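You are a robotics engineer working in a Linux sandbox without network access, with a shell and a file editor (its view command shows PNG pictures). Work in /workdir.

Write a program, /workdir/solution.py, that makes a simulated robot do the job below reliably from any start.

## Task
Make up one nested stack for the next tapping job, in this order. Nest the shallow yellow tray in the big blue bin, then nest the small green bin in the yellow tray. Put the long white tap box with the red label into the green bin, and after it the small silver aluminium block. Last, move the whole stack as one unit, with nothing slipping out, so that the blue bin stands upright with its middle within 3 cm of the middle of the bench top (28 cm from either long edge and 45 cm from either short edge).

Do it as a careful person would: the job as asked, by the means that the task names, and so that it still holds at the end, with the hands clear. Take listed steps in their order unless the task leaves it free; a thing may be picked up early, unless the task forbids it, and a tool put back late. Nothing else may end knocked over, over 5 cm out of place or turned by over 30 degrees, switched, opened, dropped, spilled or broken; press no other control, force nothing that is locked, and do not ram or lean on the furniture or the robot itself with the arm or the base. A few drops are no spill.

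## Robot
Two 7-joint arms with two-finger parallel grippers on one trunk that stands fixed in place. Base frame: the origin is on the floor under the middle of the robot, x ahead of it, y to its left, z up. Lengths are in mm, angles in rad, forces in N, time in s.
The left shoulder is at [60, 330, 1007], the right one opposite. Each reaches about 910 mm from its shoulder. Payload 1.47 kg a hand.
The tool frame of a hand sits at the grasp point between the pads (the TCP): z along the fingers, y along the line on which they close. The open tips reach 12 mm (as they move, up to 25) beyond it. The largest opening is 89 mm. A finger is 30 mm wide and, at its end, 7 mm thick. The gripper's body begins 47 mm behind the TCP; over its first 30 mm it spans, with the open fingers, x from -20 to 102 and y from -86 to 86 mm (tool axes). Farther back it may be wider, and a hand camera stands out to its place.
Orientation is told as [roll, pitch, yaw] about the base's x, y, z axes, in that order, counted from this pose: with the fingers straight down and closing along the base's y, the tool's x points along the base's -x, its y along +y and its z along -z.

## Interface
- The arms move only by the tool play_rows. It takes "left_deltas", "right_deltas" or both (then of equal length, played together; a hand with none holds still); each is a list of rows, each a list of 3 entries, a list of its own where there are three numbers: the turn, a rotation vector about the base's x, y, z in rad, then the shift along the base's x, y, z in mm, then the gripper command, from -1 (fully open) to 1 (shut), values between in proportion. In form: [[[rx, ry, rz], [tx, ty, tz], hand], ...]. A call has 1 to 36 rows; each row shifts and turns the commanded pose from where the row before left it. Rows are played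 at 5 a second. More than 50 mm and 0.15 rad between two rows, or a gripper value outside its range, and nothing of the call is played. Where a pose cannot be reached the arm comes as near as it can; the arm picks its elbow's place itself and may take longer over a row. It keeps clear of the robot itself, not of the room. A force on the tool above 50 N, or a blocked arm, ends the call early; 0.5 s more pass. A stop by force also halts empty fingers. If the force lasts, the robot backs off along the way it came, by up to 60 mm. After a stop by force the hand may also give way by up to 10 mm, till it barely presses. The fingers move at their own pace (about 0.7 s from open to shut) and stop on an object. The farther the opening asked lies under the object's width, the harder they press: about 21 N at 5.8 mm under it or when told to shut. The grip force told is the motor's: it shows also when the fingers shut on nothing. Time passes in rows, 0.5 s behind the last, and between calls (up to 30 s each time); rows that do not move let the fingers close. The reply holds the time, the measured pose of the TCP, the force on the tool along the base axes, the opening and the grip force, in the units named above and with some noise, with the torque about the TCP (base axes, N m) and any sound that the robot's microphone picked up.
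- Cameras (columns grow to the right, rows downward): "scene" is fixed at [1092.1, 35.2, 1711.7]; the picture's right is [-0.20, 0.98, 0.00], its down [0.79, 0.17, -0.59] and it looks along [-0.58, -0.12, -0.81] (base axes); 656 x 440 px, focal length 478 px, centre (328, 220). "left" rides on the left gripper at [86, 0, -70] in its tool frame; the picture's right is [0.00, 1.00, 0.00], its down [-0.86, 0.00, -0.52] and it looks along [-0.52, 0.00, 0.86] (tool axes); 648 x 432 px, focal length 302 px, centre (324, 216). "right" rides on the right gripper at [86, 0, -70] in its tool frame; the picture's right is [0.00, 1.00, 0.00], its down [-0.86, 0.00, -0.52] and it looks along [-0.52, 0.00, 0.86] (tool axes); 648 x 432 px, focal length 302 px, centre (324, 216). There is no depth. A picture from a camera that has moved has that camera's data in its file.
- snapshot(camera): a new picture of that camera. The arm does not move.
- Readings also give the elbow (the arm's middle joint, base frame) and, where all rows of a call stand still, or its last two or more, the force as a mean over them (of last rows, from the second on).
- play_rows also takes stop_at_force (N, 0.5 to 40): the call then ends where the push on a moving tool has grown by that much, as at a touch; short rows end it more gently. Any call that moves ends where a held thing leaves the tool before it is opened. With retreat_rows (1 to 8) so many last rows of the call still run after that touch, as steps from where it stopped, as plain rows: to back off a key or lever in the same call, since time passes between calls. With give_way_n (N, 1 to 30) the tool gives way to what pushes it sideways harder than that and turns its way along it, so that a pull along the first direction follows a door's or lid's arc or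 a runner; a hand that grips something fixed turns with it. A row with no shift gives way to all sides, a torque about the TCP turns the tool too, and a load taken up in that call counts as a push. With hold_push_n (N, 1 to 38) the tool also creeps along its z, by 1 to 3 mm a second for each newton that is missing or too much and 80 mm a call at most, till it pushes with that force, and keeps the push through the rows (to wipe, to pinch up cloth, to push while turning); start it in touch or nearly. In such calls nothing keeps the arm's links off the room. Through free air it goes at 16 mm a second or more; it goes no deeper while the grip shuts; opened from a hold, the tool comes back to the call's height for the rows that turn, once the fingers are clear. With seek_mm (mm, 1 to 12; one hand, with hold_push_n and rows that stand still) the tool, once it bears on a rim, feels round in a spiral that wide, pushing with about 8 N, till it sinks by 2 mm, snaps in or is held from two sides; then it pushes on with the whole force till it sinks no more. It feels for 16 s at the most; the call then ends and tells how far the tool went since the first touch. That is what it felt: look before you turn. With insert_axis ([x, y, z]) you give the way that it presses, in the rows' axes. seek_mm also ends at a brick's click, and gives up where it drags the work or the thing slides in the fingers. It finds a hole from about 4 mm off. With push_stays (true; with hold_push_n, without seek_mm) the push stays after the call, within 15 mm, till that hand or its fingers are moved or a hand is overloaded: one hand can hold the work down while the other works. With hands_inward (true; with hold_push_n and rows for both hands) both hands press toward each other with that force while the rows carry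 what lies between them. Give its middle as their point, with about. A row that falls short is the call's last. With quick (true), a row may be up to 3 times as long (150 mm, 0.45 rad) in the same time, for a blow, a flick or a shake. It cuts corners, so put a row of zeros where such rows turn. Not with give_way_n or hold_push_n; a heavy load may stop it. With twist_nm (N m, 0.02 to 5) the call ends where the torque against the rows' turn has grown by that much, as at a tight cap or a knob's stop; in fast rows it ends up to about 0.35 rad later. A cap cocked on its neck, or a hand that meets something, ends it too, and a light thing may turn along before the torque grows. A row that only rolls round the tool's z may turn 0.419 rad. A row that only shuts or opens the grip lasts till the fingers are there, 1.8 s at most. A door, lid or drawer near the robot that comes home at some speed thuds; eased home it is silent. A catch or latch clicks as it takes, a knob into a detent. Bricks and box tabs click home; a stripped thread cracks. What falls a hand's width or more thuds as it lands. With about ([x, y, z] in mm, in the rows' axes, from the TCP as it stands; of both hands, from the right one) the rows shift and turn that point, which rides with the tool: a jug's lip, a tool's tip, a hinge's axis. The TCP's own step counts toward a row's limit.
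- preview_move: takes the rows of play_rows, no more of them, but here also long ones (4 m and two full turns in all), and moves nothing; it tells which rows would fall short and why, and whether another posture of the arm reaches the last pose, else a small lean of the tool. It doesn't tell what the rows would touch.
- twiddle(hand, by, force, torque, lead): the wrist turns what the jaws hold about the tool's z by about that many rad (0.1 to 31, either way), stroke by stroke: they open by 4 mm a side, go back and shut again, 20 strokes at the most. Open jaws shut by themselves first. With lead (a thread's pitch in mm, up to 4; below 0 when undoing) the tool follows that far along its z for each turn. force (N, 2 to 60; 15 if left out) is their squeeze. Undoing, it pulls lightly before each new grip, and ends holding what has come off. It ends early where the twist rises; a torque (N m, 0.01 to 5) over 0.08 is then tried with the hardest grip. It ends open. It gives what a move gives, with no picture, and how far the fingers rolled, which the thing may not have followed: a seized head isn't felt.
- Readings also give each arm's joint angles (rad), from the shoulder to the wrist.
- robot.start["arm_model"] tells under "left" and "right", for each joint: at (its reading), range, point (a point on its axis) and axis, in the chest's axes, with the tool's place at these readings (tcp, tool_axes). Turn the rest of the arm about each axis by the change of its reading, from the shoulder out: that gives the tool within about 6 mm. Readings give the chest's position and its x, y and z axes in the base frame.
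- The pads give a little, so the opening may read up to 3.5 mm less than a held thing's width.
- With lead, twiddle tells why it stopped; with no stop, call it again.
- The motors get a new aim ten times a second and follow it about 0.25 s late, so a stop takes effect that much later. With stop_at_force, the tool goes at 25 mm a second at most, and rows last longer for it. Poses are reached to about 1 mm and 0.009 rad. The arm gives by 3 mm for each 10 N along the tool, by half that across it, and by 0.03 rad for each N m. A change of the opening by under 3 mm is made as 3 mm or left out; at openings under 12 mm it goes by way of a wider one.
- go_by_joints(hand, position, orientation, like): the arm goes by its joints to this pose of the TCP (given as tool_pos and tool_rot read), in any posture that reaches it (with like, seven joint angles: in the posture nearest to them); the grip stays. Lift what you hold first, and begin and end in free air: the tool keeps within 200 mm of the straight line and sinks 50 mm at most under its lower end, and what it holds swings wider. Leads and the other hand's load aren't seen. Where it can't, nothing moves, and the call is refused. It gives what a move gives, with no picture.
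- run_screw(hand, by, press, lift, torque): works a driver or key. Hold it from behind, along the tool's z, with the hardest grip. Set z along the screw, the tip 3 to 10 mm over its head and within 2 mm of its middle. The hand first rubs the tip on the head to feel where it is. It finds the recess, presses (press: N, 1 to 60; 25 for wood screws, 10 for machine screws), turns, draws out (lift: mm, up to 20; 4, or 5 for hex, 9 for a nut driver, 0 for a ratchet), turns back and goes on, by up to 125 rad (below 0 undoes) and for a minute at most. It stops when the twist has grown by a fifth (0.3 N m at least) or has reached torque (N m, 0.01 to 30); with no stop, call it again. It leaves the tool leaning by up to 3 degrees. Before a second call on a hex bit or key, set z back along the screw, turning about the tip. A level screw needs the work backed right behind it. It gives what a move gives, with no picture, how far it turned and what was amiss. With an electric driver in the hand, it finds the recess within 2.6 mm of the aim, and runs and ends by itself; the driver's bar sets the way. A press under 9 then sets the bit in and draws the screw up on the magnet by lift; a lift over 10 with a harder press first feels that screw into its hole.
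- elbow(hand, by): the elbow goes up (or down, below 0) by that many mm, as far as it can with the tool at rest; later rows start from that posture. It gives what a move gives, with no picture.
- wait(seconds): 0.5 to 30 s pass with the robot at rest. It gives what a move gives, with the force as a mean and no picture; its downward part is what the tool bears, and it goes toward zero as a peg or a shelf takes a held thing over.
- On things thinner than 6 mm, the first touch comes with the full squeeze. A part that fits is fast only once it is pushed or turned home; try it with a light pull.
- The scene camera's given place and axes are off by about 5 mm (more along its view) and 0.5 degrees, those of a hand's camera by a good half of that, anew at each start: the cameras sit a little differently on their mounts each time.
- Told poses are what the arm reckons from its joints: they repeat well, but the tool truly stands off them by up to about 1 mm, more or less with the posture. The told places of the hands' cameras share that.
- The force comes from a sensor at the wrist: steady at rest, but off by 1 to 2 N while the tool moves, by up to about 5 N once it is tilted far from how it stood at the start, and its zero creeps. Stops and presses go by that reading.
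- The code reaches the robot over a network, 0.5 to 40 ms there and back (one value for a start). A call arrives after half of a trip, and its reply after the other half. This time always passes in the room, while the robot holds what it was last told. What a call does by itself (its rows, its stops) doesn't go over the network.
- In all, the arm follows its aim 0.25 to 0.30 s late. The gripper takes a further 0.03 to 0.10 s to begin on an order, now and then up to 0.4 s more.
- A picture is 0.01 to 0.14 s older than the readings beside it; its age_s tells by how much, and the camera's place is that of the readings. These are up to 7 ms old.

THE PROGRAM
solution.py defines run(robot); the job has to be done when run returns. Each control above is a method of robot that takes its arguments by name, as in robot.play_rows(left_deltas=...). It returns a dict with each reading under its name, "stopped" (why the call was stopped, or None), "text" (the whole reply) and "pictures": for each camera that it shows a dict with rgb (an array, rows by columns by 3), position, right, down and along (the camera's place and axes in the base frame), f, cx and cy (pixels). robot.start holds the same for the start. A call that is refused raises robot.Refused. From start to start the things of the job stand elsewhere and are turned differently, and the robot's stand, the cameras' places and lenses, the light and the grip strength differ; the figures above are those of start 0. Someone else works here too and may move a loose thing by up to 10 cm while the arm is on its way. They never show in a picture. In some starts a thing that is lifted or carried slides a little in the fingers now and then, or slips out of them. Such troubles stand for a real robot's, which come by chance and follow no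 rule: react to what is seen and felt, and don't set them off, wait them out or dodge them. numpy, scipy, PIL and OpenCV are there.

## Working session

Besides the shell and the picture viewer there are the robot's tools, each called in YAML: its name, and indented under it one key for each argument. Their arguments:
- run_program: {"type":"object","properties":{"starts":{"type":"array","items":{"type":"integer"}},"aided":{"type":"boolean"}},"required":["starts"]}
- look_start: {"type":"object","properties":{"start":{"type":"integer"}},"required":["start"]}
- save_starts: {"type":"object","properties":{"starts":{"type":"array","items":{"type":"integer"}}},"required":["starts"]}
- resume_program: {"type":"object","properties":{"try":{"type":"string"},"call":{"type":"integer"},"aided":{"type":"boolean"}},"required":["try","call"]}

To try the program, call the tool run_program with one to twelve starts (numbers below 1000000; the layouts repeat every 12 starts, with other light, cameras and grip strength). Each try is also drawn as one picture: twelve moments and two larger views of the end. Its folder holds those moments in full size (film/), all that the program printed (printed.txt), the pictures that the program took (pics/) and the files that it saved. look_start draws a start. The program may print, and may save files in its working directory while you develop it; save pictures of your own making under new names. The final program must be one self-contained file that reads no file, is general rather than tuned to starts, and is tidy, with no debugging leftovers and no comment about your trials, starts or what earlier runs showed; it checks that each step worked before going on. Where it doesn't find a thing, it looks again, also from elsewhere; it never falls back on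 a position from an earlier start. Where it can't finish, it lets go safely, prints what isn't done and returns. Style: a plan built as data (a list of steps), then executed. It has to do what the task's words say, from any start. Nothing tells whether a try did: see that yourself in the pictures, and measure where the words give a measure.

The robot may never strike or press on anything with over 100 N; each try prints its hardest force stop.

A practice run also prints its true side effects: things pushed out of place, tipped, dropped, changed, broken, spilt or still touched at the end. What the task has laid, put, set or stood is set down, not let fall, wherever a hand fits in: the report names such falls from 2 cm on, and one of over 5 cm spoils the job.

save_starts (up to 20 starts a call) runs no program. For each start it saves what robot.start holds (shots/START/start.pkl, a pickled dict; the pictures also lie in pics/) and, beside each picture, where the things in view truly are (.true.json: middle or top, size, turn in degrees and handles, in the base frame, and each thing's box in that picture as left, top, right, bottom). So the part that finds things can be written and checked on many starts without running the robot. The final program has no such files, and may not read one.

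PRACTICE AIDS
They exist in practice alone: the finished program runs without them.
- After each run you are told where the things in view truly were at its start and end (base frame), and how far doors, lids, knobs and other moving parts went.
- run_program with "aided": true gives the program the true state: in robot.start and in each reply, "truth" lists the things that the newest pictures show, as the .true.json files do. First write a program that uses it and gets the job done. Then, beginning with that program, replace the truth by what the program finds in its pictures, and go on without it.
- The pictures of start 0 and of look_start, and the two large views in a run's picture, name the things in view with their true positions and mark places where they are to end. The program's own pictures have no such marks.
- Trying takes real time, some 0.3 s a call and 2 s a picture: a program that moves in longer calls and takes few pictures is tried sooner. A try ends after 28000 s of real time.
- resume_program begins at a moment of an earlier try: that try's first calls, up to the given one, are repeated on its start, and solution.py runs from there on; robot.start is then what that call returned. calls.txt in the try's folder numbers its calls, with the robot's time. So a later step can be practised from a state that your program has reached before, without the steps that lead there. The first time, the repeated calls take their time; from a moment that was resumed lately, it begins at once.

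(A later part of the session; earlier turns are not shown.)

```bash
cd /workdir && ls && ls src dev && cat src/a_geometry.py src/b_arm.py
```

```text
dev
pics
runs
shots
solution.py
src
start0
dev:
a.png
b.png
base.py
calib_truth.py
camerr.pkl
data.py
m0.png
m1.png
mont.py
plantest.py
pr.sh
sol_aided.py
tail.py
truth_sight.py
vdata.py
vis.py

src:
a_geometry.py
b_arm.py
c_vision.py
d_planner.py
e_job.py
"""Nest the tray, the green bin, the tap box and the block in the blue bin, then centre the stack.

Things are found by fitting boxes of known size to the hand cameras' pictures. Every grasp is
chosen by its reach and clearance, and every step is checked by eye before the next one begins.
Lengths are in mm; a pose is a 4 x 4 matrix in the base frame; a thing's origin is its middle.
"""
import itertools
from collections import namedtuple
from functools import cached_property, lru_cache

import cv2
import numpy as np
from scipy.spatial.transform import Rotation

PLAN = [
    {"do": "put", "thing": "yellow tray", "into": "blue bin"},
    {"do": "put", "thing": "green bin", "into": "yellow tray"},
    {"do": "put", "thing": "tap box", "into": "green bin"},
    {"do": "make_room", "thing": "tap box", "into": "green bin"},
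    {"do": "put", "thing": "aluminium block", "into": "green bin"},
    {"do": "centre_stack", "thing": "blue bin"},
]

# Length, width and height; for open bins the thickness of walls and floor; the colour to look for.
THINGS = {
    "blue bin": {"size": (292, 192, 80), "wall": 3, "colour": "blue"},
    "yellow tray": {"size": (192, 132, 40), "wall": 3, "colour": "yellow"},
    "green bin": {"size": (152, 112, 60), "wall": 3, "colour": "green"},
    "tap box": {"size": (100, 30, 22), "colour": "red"},
    "aluminium block": {"size": (70, 50, 25), "colour": "black"},
}
BENCH_SIZE = (900, 560)
BENCH_HEIGHT = 776.0
FULL_OPENING = 88.9
HOVER = 165.0       # height of a travelling hand over the bench
HEADROOM = 18.0     # kept under a carried thing
CLEARANCE = 3.5     # kept between the hand and what it is not to touch
ATTEMPTS = 8

UP = np.array([0.0, 0.0, 1.0])
FINGERS_DOWN = np.diag([-1.0, 1.0, -1.0, 1.0])


class Trouble(Exception):
    """Something went otherwise than planned; the step is begun again from what is then seen."""


# ---------------------------------------------------------------- geometry

def pose_of(position=(0, 0, 0), rotation=None):
    pose = np.eye(4)
    pose[:3, 3] = position
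    if rotation is not None:
        pose[:3, :3] = rotation
    return pose


def shift(x=0.0, y=0.0, z=0.0):
    return pose_of((x, y, z))


def turn(axis, degrees):
    i, j = {"x": (1, 2), "y": (2, 0), "z": (0, 1)}[axis]
    pose = np.eye(4)
    pose[i, i] = pose[j, j] = np.cos(np.radians(degrees))
    pose[j, i] = np.sin(np.radians(degrees))
    pose[i, j] = -pose[j, i]
    return pose


def at_height(pose, z):
    return shift(z=z - pose[2, 3]) @ pose


def inverse(pose):
    return pose_of(-pose[:3, 3] @ pose[:3, :3], pose[:3, :3].T)


def transform(pose, points):
    return points @ pose[:3, :3].T + pose[:3, 3]


def spin(vector):
    return Rotation.from_rotvec(vector).as_matrix()


def rotation_between(a, b):
    return Rotation.from_matrix(b[:3, :3] @ a[:3, :3].T).as_rotvec()


def distance(a, b):
    return np.linalg.norm(a[:3, 3] - b[:3, 3])


def degrees_between(a, b):
    return np.degrees(np.linalg.norm(rotation_between(a, b)))


def heading(pose):
    return np.degrees(np.arctan2(pose[1, 0], pose[0, 0]))


def wrap(angle):
    return (angle + np.pi) % (2 * np.pi) - np.pi


def line(start, goal, step=40.0, axis=UP, extra_turns=0):
    """Poses from start to goal, evenly spaced; the turn about the axis may go the long way round."""
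    x, y, z, w = Rotation.from_rotvec(rotation_between(start, goal)).as_quat()
    twist = wrap(2 * np.arctan2(np.dot((x, y, z), axis), w)) + 2 * np.pi * extra_turns
    swing = rotation_between(pose_of(rotation=spin(twist * axis)) @ start, goal)
    count = int(max(1, np.ceil(distance(start, goal) / step),
                    np.ceil(np.hypot(twist, np.linalg.norm(swing)) / 0.12)))
    share = np.linspace(0, 1, count + 1)[1:, None]
    poses = np.tile(np.eye(4), (count, 1, 1))
    poses[:, :3, :3] = spin(share * swing) @ spin(share * twist * axis) @ start[:3, :3]
    poses[:, :3, 3] = start[:3, 3] + share * (goal[:3, 3] - start[:3, 3])
    return list(poses)


class Boxes(namedtuple("Boxes", "poses halves")):
    """A set of oriented boxes."""

    SIGNS = np.array(list(itertools.product((-1.0, 1.0), repeat=3)))

    @classmethod
    def spanning(cls, ranges):
        ranges = np.array(ranges, float)
        return cls(np.array([pose_of(middle) for middle in ranges.mean(axis=2)]),
                   np.abs(ranges[..., 1] - ranges[..., 0]) / 2)

    @classmethod
    def union(cls, sets):
        return cls(*(np.concatenate(parts) for parts in zip(*sets)))

    def placed(self, pose):
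        return Boxes(pose @ self.poses, self.halves)

    def corners(self):
        local = self.SIGNS * self.halves[:, None]
        return local @ self.poses[:, :3, :3].swapaxes(1, 2) + self.poses[:, None, :3, 3]

    def gap(self, other):
        """The least separation from the other set, below zero where they overlap."""
        a, b = np.broadcast_arrays(self.poses[:, None, :3, :3].swapaxes(2, 3),
                                   other.poses[None, :, :3, :3].swapaxes(2, 3))
        crossed = np.cross(a[:, :, :, None], b[:, :, None, :]).reshape(*a.shape[:2], 9, 3)
        axes = np.concatenate([a, b, crossed], axis=2)
        length = np.linalg.norm(axes, axis=3)
        offset = other.poses[None, :, :3, 3] - self.poses[:, None, :3, 3]
        apart = (np.abs(axes @ offset[..., None])
                 - np.abs(axes @ a.swapaxes(2, 3)) @ self.halves[:, None, :, None]
                 - np.abs(axes @ b.swapaxes(2, 3)) @ other.halves[None, :, :, None])[..., 0]
        return np.where(length > 1e-3, apart / np.maximum(length, 1e-3), -np.inf).max(axis=2).min()


def tip_depth(opening):
    """How far the fingertips reach beyond the TCP; they swing on links 55 mm long."""
    return np.sqrt(55.0 ** 2 - (opening / 2 - 9.0) ** 2) - 30.3


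@lru_cache(maxsize=64)
def hand_boxes(opening):
    """The gripper in its tool frame: two fingers with their links, the palm and the camera."""
    pad, tip = opening / 2, tip_depth(opening)
    root = np.array([pad + 14, tip - 42])
    knuckle = np.array([np.interp(opening, (0, 40, 89), values) for values in ((51, 70, 87), (-38, -48, -69))])
    y, z = knuckle - root
    link = Boxes.spanning([((-13, 13), (0, np.hypot(y, z)), (-14, 0))])
    finger = Boxes.union([Boxes.spanning([((-15, 15), (pad, pad + 6.5), (tip - 12, tip)),
                                          ((-15, 15), (pad, pad + 12.5), (tip - 55, tip - 12)),
                                          ((-8, 8), (35, knuckle[0]), (-95, knuckle[1]))]),
                          link.placed(shift(0, *root) @ turn("x", np.degrees(np.arctan2(z, y))))])
    body = Boxes.spanning([((-32, 32), (-52, 52), (-85, -47)),
                           ((-60, 45), (-52, 52), (-260, -85)),
                           ((45, 112), (-15, 15), (-130, -67))])
    return Boxes.union([finger, finger.placed(turn("z", 180)), body])


class Thing:
    """A box or an open bin of known size, and where it is believed to be."""

    def __init__(self, name, size, colour, wall=0):
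        self.name, self.colour, self.wall = name, colour, wall
        self.half = np.array(size) / 2
        self.pose = None
        self.holder = None
        x, y, z = self.half
        self.hull = Boxes.spanning([((-x, x), (-y, y), (-z, z))])
        self.body = self.hull if not wall else Boxes.spanning(
            [((-x, x), (-y, y), (-z, wall - z))]
            + [((side * x, side * (x - wall)), (-y, y), (-z, z)) for side in (-1, 1)]
            + [((-x, x), (side * y, side * (y - wall)), (-z, z)) for side in (-1, 1)])

    def boxes(self):
        return self.body.placed(self.pose)

    def rise(self, pose):
        """The height of the middle over the lowest corner."""
        return np.abs(pose[2, :3]) @ self.half

    def top(self):
        return self.pose[2, 3] + self.rise(self.pose)

    def floor(self):
        return self.pose[2, 3] - self.half[2] + self.wall

    def tilt(self):
        """Degrees from standing upright (a bin) or from lying flat (a box)."""
        upness = self.pose[2, 2] if self.wall else abs(self.pose[2, 2])
        return np.degrees(np.arccos(min(1.0, upness)))

    def covers(self, point):
        return np.all(np.abs(transform(inverse(self.pose), point)[:2]) < self.half[:2])

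    def lies_in(self, other):
        """Whether this rests on the other's floor, within its walls."""
        corners = transform(inverse(other.pose), self.hull.placed(self.pose).corners()[0])
        return (np.all(np.abs(corners[:, :2]) < other.half[:2] + 1) and self.tilt() < 4
                and abs(self.pose[2, 3] - self.half[2] - other.floor()) < 5)


# ---------------------------------------------------------------- arms

class Arm:
    """One arm: what it can reach, and its moves."""

    def __init__(self, robot, side, readings):
        self.robot, self.side, self.readings = robot, side, readings
        self.outward = 1 if side == "left" else -1
        self.opening = FULL_OPENING
        self.held = None
        self.grasp = None
        self.camera_error = np.eye(4)
        model = robot.start["arm_model"][side]
        joints, along = np.array(model["point"]), np.array(model["tool_axes"])[:, 2]
        self.shoulder = np.array(readings["chest position"]) + joints[0]
        self.span = np.linalg.norm(joints[3] - joints[1]) + np.linalg.norm(joints[4] - joints[3])
        self.hand_length = (model["tcp"] - joints[5]) @ along
        self.wrist_offset = np.linalg.norm(np.cross(model["tcp"] - joints[5], along))

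    @property
    def pose(self):
        rotation = Rotation.from_euler("xyz", self.readings[self.side + "_tool_rot"]).as_matrix()
        return pose_of(self.readings[self.side + "_tool_pos"], rotation) @ FINGERS_DOWN

    @property
    def width(self):
        return self.readings[self.side + "_grip_width"]

    def posture(self, poses):
        """For each pose: the length left before the arm is straight, and the wrist's roll (0 to 2 pi)."""
        poses = np.reshape(poses, (-1, 4, 4))
        local = np.einsum("nji,nj->ni", poses[:, :3, :3], self.shoulder - poses[:, :3, 3])
        stretch = np.hypot(np.hypot(local[:, 0], local[:, 1]) - self.wrist_offset, local[:, 2] + self.hand_length)
        return self.span - stretch, np.arctan2(local[:, 1], local[:, 0]) % (2 * np.pi)

    def reaches(self, poses, spare=14.0, roll_margin=0.3):
        slack, roll = self.posture(poses)
        radius = np.linalg.norm(np.reshape(poses, (-1, 4, 4))[:, :2, 3] - self.shoulder[:2], axis=1)
        return (spare < slack.min() and slack.max() < self.span - 170 and radius.min() > 260
                and np.abs(np.unwrap(roll) - np.pi).max() < np.pi - roll_margin)

    def route(self, start, goal, step, axis, roll=None):
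        """The line to the goal that turns the way round which the wrist's last joint allows."""
        def roll_at_end(path):
            rolls = np.unwrap(self.posture([start] + path)[1])
            return rolls[-1] + (0 if roll is None else 2 * np.pi * np.round((roll - rolls[0]) / (2 * np.pi)))
        return min((line(start, goal, step, axis, turns) for turns in (0, -1, 1)),
                   key=lambda path: abs(roll_at_end(path) - np.pi))

    def rows(self, path):
        command = float(np.clip(1 - 2 * self.opening / FULL_OPENING, -1, 1))
        return [[rotation_between(a, b).tolist(), (b[:3, 3] - a[:3, 3]).tolist(), command]
                for a, b in zip([self.pose] + path, path)]

    def move(self, goal, step=40.0, touch=None):
        """Go straight to the goal, keeping a held thing level. Tells whether a touch ended the move."""
        roll = np.pi + self.outward * self.readings[self.side + "_joint angles"][6]
        axis = UP if self.held else self.pose[:3, 2]
        return play({self: self.route(self.pose, goal, step, axis, roll)}, touch)

    def settle(self, goal, step=40.0):
        """Move, and take out what the arm has fallen short by."""
        self.move(goal, step)
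        if distance(self.pose, goal) > 0.8 or degrees_between(self.pose, goal) > 0.4:
            self.move(goal)

    def rise(self, z):
        """Go straight up to this height, drawing in toward the shoulder if the reach asks for it."""
        if self.pose[2, 3] > z - 3:
            return
        inward = (self.shoulder - self.pose[:3, 3]) * (1, 1, 0)
        inward /= np.linalg.norm(inward)
        goals = [pose_of(back * inward) @ at_height(self.pose, z) for back in range(0, 100, 10)]
        self.move(next((goal for goal in goals if self.posture(goal)[0][0] > 6), goals[-1]), step=30)

    def grip(self, opening):
        self.opening = opening
        play({self: [self.pose]})


def play(paths, touch=None):
    """Play equally long paths on one or both arms. Tells whether a touch of this force ended them."""
    lead = next(iter(paths))
    rows = {arm.side + "_deltas": arm.rows(path) for arm, path in paths.items()}
    options = {"stop_at_force": touch} if touch else {}
    for first in range(0, len(paths[lead]), 36):
        try:
            reply = lead.robot.play_rows(**{key: part[first:first + 36] for key, part in rows.items()}, **options)
        except lead.robot.Refused as refusal:
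            raise Trouble(f"a move was refused: {refusal}") from refusal
        lead.readings.update(reply)
        if reply["stopped"]:
            if touch and "as much as was asked" in reply["stopped"]:
                return True
            raise Trouble(reply["stopped"])
    for arm, path in paths.items():
        if distance(arm.pose, path[-1]) > 12:
            raise Trouble(f"the {arm.side} hand fell short")
    return False
```

```bash
cd /workdir && cat src/c_vision.py dev/truth_sight.py dev/tail.py dev/vdata.py dev/data.py dev/calib_truth.py
```

```text
# ---------------------------------------------------------------- fitting outlines to pictures

# Per colour: the channels that are high, those that are low, and the range in which their gap counts.
COLOURS = {
    "blue": ((2,), (0, 1), (0.26, 0.44)),
    "yellow": ((0, 1), (2,), (0.25, 0.50)),
    "green": ((1,), (0, 2), (0.12, 0.30)),
    "red": ((0,), (1, 2), (0.33, 0.50)),
}
LIP = 4.5           # a bin's rim stands out by this much from its walls

Fit = namedtuple("Fit", "pose support seen spread")


class Outline(namedtuple("Outline", "points faces_a faces_b colour")):
    """Points along a thing's edges, with the normals of the two faces that meet at each.

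    With a colour, the outline is the border of that colour; without, any contrast counts.
    """

    @classmethod
    def along(cls, edges, colour=None):
        """From (start, end, normal, normal, number of points) of each edge."""
        parts = [(np.linspace(start, end, 2 * count + 1)[1::2], np.tile(a, (count, 1)), np.tile(b, (count, 1)))
                 for start, end, a, b, count in edges]
        points, a, b = (np.concatenate(part).astype(float) for part in zip(*parts))
        return cls(points, a / np.linalg.norm(a, axis=1)[:, None], b / np.linalg.norm(b, axis=1)[:, None], colour)

    @classmethod
    def of(cls, thing):
        axes, edges = np.eye(3), []
        for i, j, si, sj in ((i, j, si, sj) for i, j in ((0, 2), (1, 2), (0, 1)) for si in (-1, 1) for sj in (-1, 1)):
            a, b, run = si * axes[i], sj * axes[j], axes[3 - i - j] * thing.half
            middle = (a + b) * thing.half
            if thing.wall and j != 2:
                continue
            if thing.wall:
                middle = middle + (LIP * a - UP if sj > 0 else 0.5 * a)
                a = a - UP * LIP / (2 * thing.half[2])
            edges.append((middle - 0.92 * run, middle + 0.92 * run, a, b, 20 if thing.wall else 4 + int(run.sum() / 5)))
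        return cls.along(edges, thing.colour if thing.wall else None)

    def thinned(self, every):
        return Outline(self.points[::every], self.faces_a[::every], self.faces_b[::every], self.colour)


class View:
    """One picture of a hand's camera."""

    def __init__(self, picture, arm):
        self.rgb = picture["rgb"].astype(np.float32)
        self.focal, self.centre = picture["f"], np.array([picture["cx"], picture["cy"]]) - 0.5
        axes = Rotation.from_matrix(np.column_stack([picture[axis] for axis in ("right", "down", "along")]))
        self.told = pose_of(picture["position"], axes.as_matrix())
        self.arm, self.tool, self.opening = arm, arm.pose, arm.width
        self.camera = self.told @ arm.camera_error
        self.size = np.array(self.rgb.shape[1::-1])
        self.nearest = np.full(self.rgb.shape[:2], 1e5, np.float32)
        self.images = {}

    def image(self, colour):
        """How much each pixel is of this colour (0 to 1); for no colour, the picture's logarithm."""
        if colour not in self.images:
            rgb = cv2.GaussianBlur(self.rgb, (0, 0), 0.6)
            if colour is None:
                self.images[colour] = np.log(rgb + 20)
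            else:
                high, low, (none, full) = COLOURS[colour]
                gap = (rgb[..., high].min(axis=2) - rgb[..., low].max(axis=2)) / (rgb.max(axis=2) + 25)
                self.images[colour] = np.clip((gap - none) / (full - none), 0, 1)
        return self.images[colour]

    def hide_behind(self, boxes):
        """Note for each pixel how far away the nearest of these boxes is."""
        grid = np.stack(np.meshgrid(*(np.arange(1.5, size, 4) for size in self.size)), axis=-1)
        rays = np.dstack([(grid - self.centre) / self.focal, np.ones(grid.shape[:2])])
        nearest = np.full(grid.shape[:2], 1e5)
        for pose, half in zip(*boxes):
            local = inverse(pose) @ self.camera
            slowness = 1 / (local[:3, :3] @ rays.reshape(-1, 3).T + 1e-9)
            middle, width = -local[:3, 3:] * slowness, half[:, None] * np.abs(slowness)
            enter, leave = (middle - width).max(axis=0), (middle + width).min(axis=0)
            nearest = np.minimum(nearest, np.where((enter > 5) & (enter < leave), enter, 1e5).reshape(nearest.shape))
        nearest = cv2.erode(nearest.astype(np.float32), np.ones((3, 3), np.uint8))
        self.nearest = cv2.resize(nearest, tuple(self.size.tolist()), interpolation=cv2.INTER_NEAREST)

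    def sample(self, image, pixels, how=cv2.INTER_LINEAR):
        return cv2.remap(image, np.ascontiguousarray(pixels, np.float32), None, how, borderMode=cv2.BORDER_REPLICATE)

    def pixels(self, local):
        """Pixels of points given in the camera's frame, and whether nothing known hides them."""
        depth = np.maximum(local[..., 2], 1.0)
        pixels = self.centre + self.focal * local[..., :2] / depth[..., None]
        inside = np.all((pixels > 3) & (pixels < self.size - 4), axis=-1) & (depth > 20)
        return pixels, inside & (self.sample(self.nearest, pixels, cv2.INTER_NEAREST) > depth - 14)

    def trace(self, outline, poses):
        """The outline at each pose: pixels, outward normals in the picture, pixels per mm, visibility."""
        local = (inverse(self.camera) @ poses).astype(np.float32)
        points, a, b, tangents = (part.astype(np.float32) @ local[:, :3, :3].swapaxes(1, 2) for part in
                                  (*outline[:3], np.cross(outline.faces_a, outline.faces_b)))
        points += local[:, None, :3, 3]
        a_seen, b_seen = ((faces * points).sum(axis=2) < 0 for faces in (a, b))
        pixels, clear = self.pixels(points)
        normals = np.cross(points, tangents)[..., :2] * np.where(a_seen, 1, -1).astype(np.float32)[..., None]
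        normals /= np.linalg.norm(normals, axis=2, keepdims=True) + 1e-6
        visible = clear & ((a_seen != b_seen) if outline.colour else (a_seen | b_seen))
        return pixels, normals, self.focal / np.maximum(points[..., 2], 1.0), visible

    def contrast(self, colour, inner, outer):
        """How clearly (up to 1) an outline runs between these pixels."""
        step = self.sample(self.image(colour), inner) - self.sample(self.image(colour), outer)
        if colour:
            return step
        tint = step - step.mean(axis=-1, keepdims=True)
        return np.tanh(np.linalg.norm(step + 2 * tint, axis=-1) / 0.45)


def rough_scores(outline, views, poses, slack):
    """How well each pose explains the pictures, give or take so many mm."""
    scores = []
    for first in range(0, len(poses), 4000):
        total, count = 0.0, 0.15 * len(outline.points)
        for view in views:
            pixels, normals, scale, visible = view.trace(outline, poses[first:first + 4000])
            aside = normals * np.maximum(slack * scale, 1.5)[..., None]
            total = total + (visible * view.contrast(outline.colour, pixels - aside, pixels + aside)).sum(axis=1)
            count = count + visible.sum(axis=1)
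        scores.append(total / count)
    return np.concatenate(scores)


def edge_planes(outline, view, pose, reach):
    """Seek the edge within reach (mm) of each visible point of the outline.

    Gives the points, the planes through the camera in which their edges lie, each edge's
    strength, and the size of a pixel there.
    """
    pixels, normals, scale, visible = (part[0] for part in view.trace(outline, pose[None]))
    pixels, normals, scale = pixels[visible], normals[visible], scale[visible]
    if not len(pixels):
        return np.zeros((0, 3)), np.zeros((0, 4)), np.zeros(0), np.zeros(0)
    limit = np.maximum(reach * scale, 2.0)[:, None]
    offsets = np.linspace(-1, 1, 2 * int(2 * limit.max()) + 1) * limit
    across = pixels[:, None] + offsets[..., None] * normals[:, None]
    response = view.contrast(outline.colour, across - normals[:, None], across + normals[:, None])
    sharpness = response if outline.colour else np.arctanh(np.minimum(response, 0.999999))
    peaks = np.zeros(response.shape, bool)
    peaks[:, 1:-1] = (sharpness[:, 1:-1] >= sharpness[:, :-2]) & (sharpness[:, 1:-1] > sharpness[:, 2:])
    best = np.argmax(peaks * response * (1 - 0.5 * (offsets / limit) ** 2), axis=1).clip(1, offsets.shape[1] - 2)
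    rows = np.arange(len(best))
    before, peak, after = (sharpness[rows, best + k] for k in (-1, 0, 1))
    nudge = np.clip(0.5 * (before - after) / np.minimum(before - 2 * peak + after, -1e-6), -0.5, 0.5)
    found = pixels + (offsets[rows, best] + nudge * (offsets[:, 1] - offsets[:, 0]))[:, None] * normals
    planes = np.column_stack([normals, -((found - view.centre) * normals).sum(axis=1) / view.focal])
    planes = planes / np.linalg.norm(planes, axis=1)[:, None] @ view.camera[:3, :3].T
    return (outline.points[visible], np.column_stack([planes, -planes @ view.camera[:3, 3]]),
            (peaks * response)[rows, best].clip(0), 1 / scale)


def refine(outline, views, pose, freedom, pivot=None, reaches=(7, 4, 2.5, 2)):
    """Pull the pose onto the edges in the pictures.

    Freedom is how far it may be expected to shift along (mm) and turn about (degrees) the axes of
    the pivot, by default the base's axes at the thing's middle.
    """
    pivot = pose_of(pose[:3, 3]) if pivot is None else pivot
    stiffness = np.diag(1 / (np.array(freedom) * np.repeat((1, np.pi / 180), 3)) ** 2)
    start, change = inverse(pivot) @ pose, np.zeros(6)
    for reach in reaches:
        points, planes, strength, pixel = (np.concatenate(part) for part in
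                                           zip(*(edge_planes(outline, view, pose, reach) for view in views)))
        planes, noise = planes @ pivot, 0.6 + 0.9 * pixel
        for _ in range(4):
            local = transform(inverse(pivot) @ pose, points)
            misses = (planes[:, :3] * local).sum(axis=1) + planes[:, 3]
            slopes = np.column_stack([planes[:, :3], np.cross(local - change[:3], planes[:, :3])])
            weights = 0.25 * strength / noise ** 2 / (1 + (misses / (0.4 * reach * noise)) ** 2) ** 2
            information = slopes.T @ (weights[:, None] * slopes) + stiffness
            change -= np.linalg.solve(information, slopes.T @ (weights * misses) + stiffness @ change)
            pose = pivot @ pose_of(change[:3], spin(change[3:])) @ start
    agree = np.minimum(strength / 0.4, 1) * (np.abs(misses) < 1.3 * noise)
    return Fit(pose, agree.sum() / (len(agree) + 4), len(agree), np.sqrt(np.diag(np.linalg.inv(information)))[:3].max())


# ---- dev only: sight from the aid
import pickle
TRUE={'blue bin':'parts bin','yellow tray':'nut tray','green bin':'pass bin','tap box':'tap box','aluminium block':'aluminium test block','bench top':'first spare bench top'}
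LOG=[]
class Sight:
    def __init__(s, robot, arms, things, bench):
        s.robot, s.arms, s.things, s.bench = robot, arms, things, bench; s.t={}
    def look(s, arm):
        rep=s.robot.snapshot(camera=arm.side)
        s.now={t['name']:t for t in rep['truth']}; s.t.update(s.now)
        LOG.append(dict(side=arm.side,pic=rep['pictures'][arm.side],tool=arm.pose,width=arm.width,truth=dict(s.t),now=list(s.now),held=arm.held and arm.held.name,t=arm.readings['t']))
        return rep
    def tp(s, thing, near=True):
        t=s.t[TRUE[thing.name]]
        if t['tilt']>1: print('   TILT',thing.name,t)
        P=pose_of(t['centre'])@turn('z',t['yaw'])
        if thing.pose is not None and degrees_between(P,thing.pose)>90: P=P@turn('z',180)
        return P
    def take_stock(s, views):
        for th in s.things.values(): th.pose=s.tp(th)
        s.bench.pose=pose_of(np.array(s.t[TRUE['bench top']]['top'])-(0,0,20))@turn('z',90)
        return True
    def relocate(s, thing, pose):
        d=pose@inverse(thing.pose)
        for o in s.things.values():
            if o.holder is thing: s.relocate(o,d@o.pose)
        thing.pose=pose
    def locate(s, thing, views):
        if TRUE[thing.name] not in s.now: return False
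        P=s.tp(thing)
        if distance(P,thing.pose)>5: print('   moved',thing.name,thing.pose[:3,3].round(),'->',P[:3,3],round(degrees_between(P,thing.pose)),'t',s.arms[0].readings['t'])
        s.relocate(thing,P); return True
    def check_hold(s, arm, view):
        th=arm.held; th.pose=arm.pose@inverse(arm.grasp.hold); P=s.tp(th)
        print('   hold',th.name,(P[:3,3]-th.pose[:3,3]).round(1),round(degrees_between(P,th.pose),1),'w',arm.width)
        d=P[:3,3]-th.pose[:3,3]
        if np.linalg.norm(d)>2.5: arm.grasp=arm.grasp._replace(hold=inverse(pose_of(d)@th.pose)@arm.pose)

# ---- dev only
import time, traceback
_run=run; _carry=Job.carry
def carry(self,thing,tr,container):
    T=thing.pose@tr.grasp.approach
    print('carry',thing.name,tr.arm.side,'cost %.1f'%tr.grasp.cost,'lean %.0f'%np.degrees(np.arccos(min(1,-T[2,2]))),'to',container and container.name,(inverse(container.pose)@tr.place if container else tr.place)[:2,3].round(),'t',tr.arm.readings['t'])
    return _carry(self,thing,tr,container)
Job.carry=carry
_f=open('dev.txt','w')
def print(*a): _f.write(' '.join(str(x) for x in a)+'\n'); _f.flush()
def run(robot):
    t0=time.process_time()
    try: _run(robot)
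    except Exception: print(traceback.format_exc())
    finally:
        pickle.dump(LOG,open('log.pkl','wb')); print('cpu %.0f'%(time.process_time()-t0),'pics',len(LOG))
import sys; sys.path.insert(0,'/workdir/dev')
from data import *
from vis import *
TRUE={'blue bin':'parts bin','yellow tray':'nut tray','green bin':'pass bin','tap box':'tap box','aluminium block':'aluminium test block'}
class FakeArm:
    def __init__(s,side): s.side=side; s.camera_error=np.eye(4); s.held=None
def mkview(l,arm):
    arm.pose=l['tool']; arm.width=l['width']; return View(l['pic'],arm)
def tpose(t): return pose_of(t['centre'])@turn('z',t['yaw'])
def mkthings(l):
    T={n:Thing(n,**d) for n,d in THINGS.items()}
    for n,t in T.items():
        if TRUE[n] in l['truth']: t.pose=tpose(l['truth'][TRUE[n]])
    return T
def draw(view,outline,pose,im=None,col=(255,0,255),k=1):
    if im is None: im=cv2.resize(view.rgb.astype('u1'),None,fx=k,fy=k,interpolation=cv2.INTER_CUBIC)
    px,n,sc,vis=(p[0] for p in view.trace(outline,pose[None]))
    for p,q in zip(px[vis],n[vis]):
        p=(p+0.5)*k-0.5; cv2.circle(im,tuple(np.round(p*16).astype(int).tolist()),20,col,-1,shift=4)
    return im
import pickle, glob, numpy as np, cv2
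def runs(pat='00[678]_*'): return sorted(glob.glob('/workdir/runs/'+pat), key=lambda d:int(d.split('start')[-1]))
def load(d): return pickle.load(open(d+'/log.pkl','rb'))
def mont(ims, cols, out='/workdir/dev/a.png', scale=1):
    ims=[cv2.resize(i,None,fx=scale,fy=scale,interpolation=cv2.INTER_AREA if scale<1 else cv2.INTER_CUBIC) if scale!=1 else i for i in ims]
    ims=[np.dstack([i]*3) if i.ndim==2 else i for i in ims]
    while len(ims)%cols: ims.append(np.zeros_like(ims[0]))
    cv2.imwrite(out,np.vstack([np.hstack(ims[i:i+cols]) for i in range(0,len(ims),cols)])[...,::-1])
# true camera errors from bins at their true poses; residuals by edge kind
from vdata import *
import vis
res={}; out={}
for d in runs():
    L=load(d)
    for side in ('left','right'):
        arm=FakeArm(side); items=[]
        for l in L:
            if l['side']!=side or l['held']: continue
            v=mkview(l,arm); T=mkthings(l)
            for n in ('blue bin','yellow tray','green bin'):
                if TRUE[n] in l['now']: items.append((v,T,n))
        cache={}
        E=np.eye(4); x=np.zeros(6)
        for reach in (9,6,4,2.5,2):
            rows=[]
            for k,(v,T,n) in enumerate(items):
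                v.camera=v.told@E
                if k not in cache:
                    occ=[t.boxes() for t in T.values() if t.name!=n and t.pose is not None]+[hand_boxes(v.opening).placed(v.tool)]
                    occ=Boxes.union(occ); v.hide_behind(Boxes(occ.poses,occ.halves+3)); cache[k]=v.nearest
                v.nearest=cache[k]
                p,pl,st,px=edge_planes(Outline.of(T[n]),v,T[n].pose,reach)
                if len(p): rows.append((transform(inverse(v.told)@T[n].pose,p),(pl@v.camera)[:,:3],st*np.where(p[:,2]>0,1,0.02),px,p[:,2]>0,np.full(len(p),list(TRUE).index(n))))
            X,G,st,px,top,idx=(np.concatenate(a) for a in zip(*rows)); noise=0.6+0.9*px
            for it in range(5):
                Y=transform(inverse(E),X); m=(G*Y).sum(1)
                J=-np.column_stack([G,np.cross(Y,G)]); w=st/noise**2/(1+(m/(0.4*reach*noise))**2)**2*0.1
                S=np.diag(1/np.array([3,3,3,.007,.007,.007])**2)
                x-=np.linalg.solve(J.T@(w[:,None]*J)+S,J.T@(w*m)+S@x); E=pose_of(x[:3],spin(x[3:]))
        out[(d,side)]=E
        for i in range(3):
            for t in (0,1):
                res.setdefault((i,t),[]).append(np.column_stack([m,px])[(idx==i)&(top==t)&(st>(0.4 if t else 0.008))])
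        print(d[-8:],side[0],x[:3].round(1),np.degrees(x[3:]).round(2),'mad %.2f'%np.median(np.abs(m[top&(st>.4)])),end=' | ' if side=='left' else '\n')
pickle.dump(out,open('/workdir/dev/camerr.pkl','wb'))
for k,v in res.items():
    v=np.concatenate(v); print(k,len(v),[(np.round(np.percentile(v[s,0],[25,50,75]),2)) for s in (v[:,1]<0.8,v[:,1]>=0.8) if s.any()])
A=np.array([np.r_[E[:3,3],np.degrees(Rotation.from_matrix(E[:3,:3]).as_rotvec())] for E in out.values()]); print(A.mean(0).round(2),A.std(0).round(2))
```

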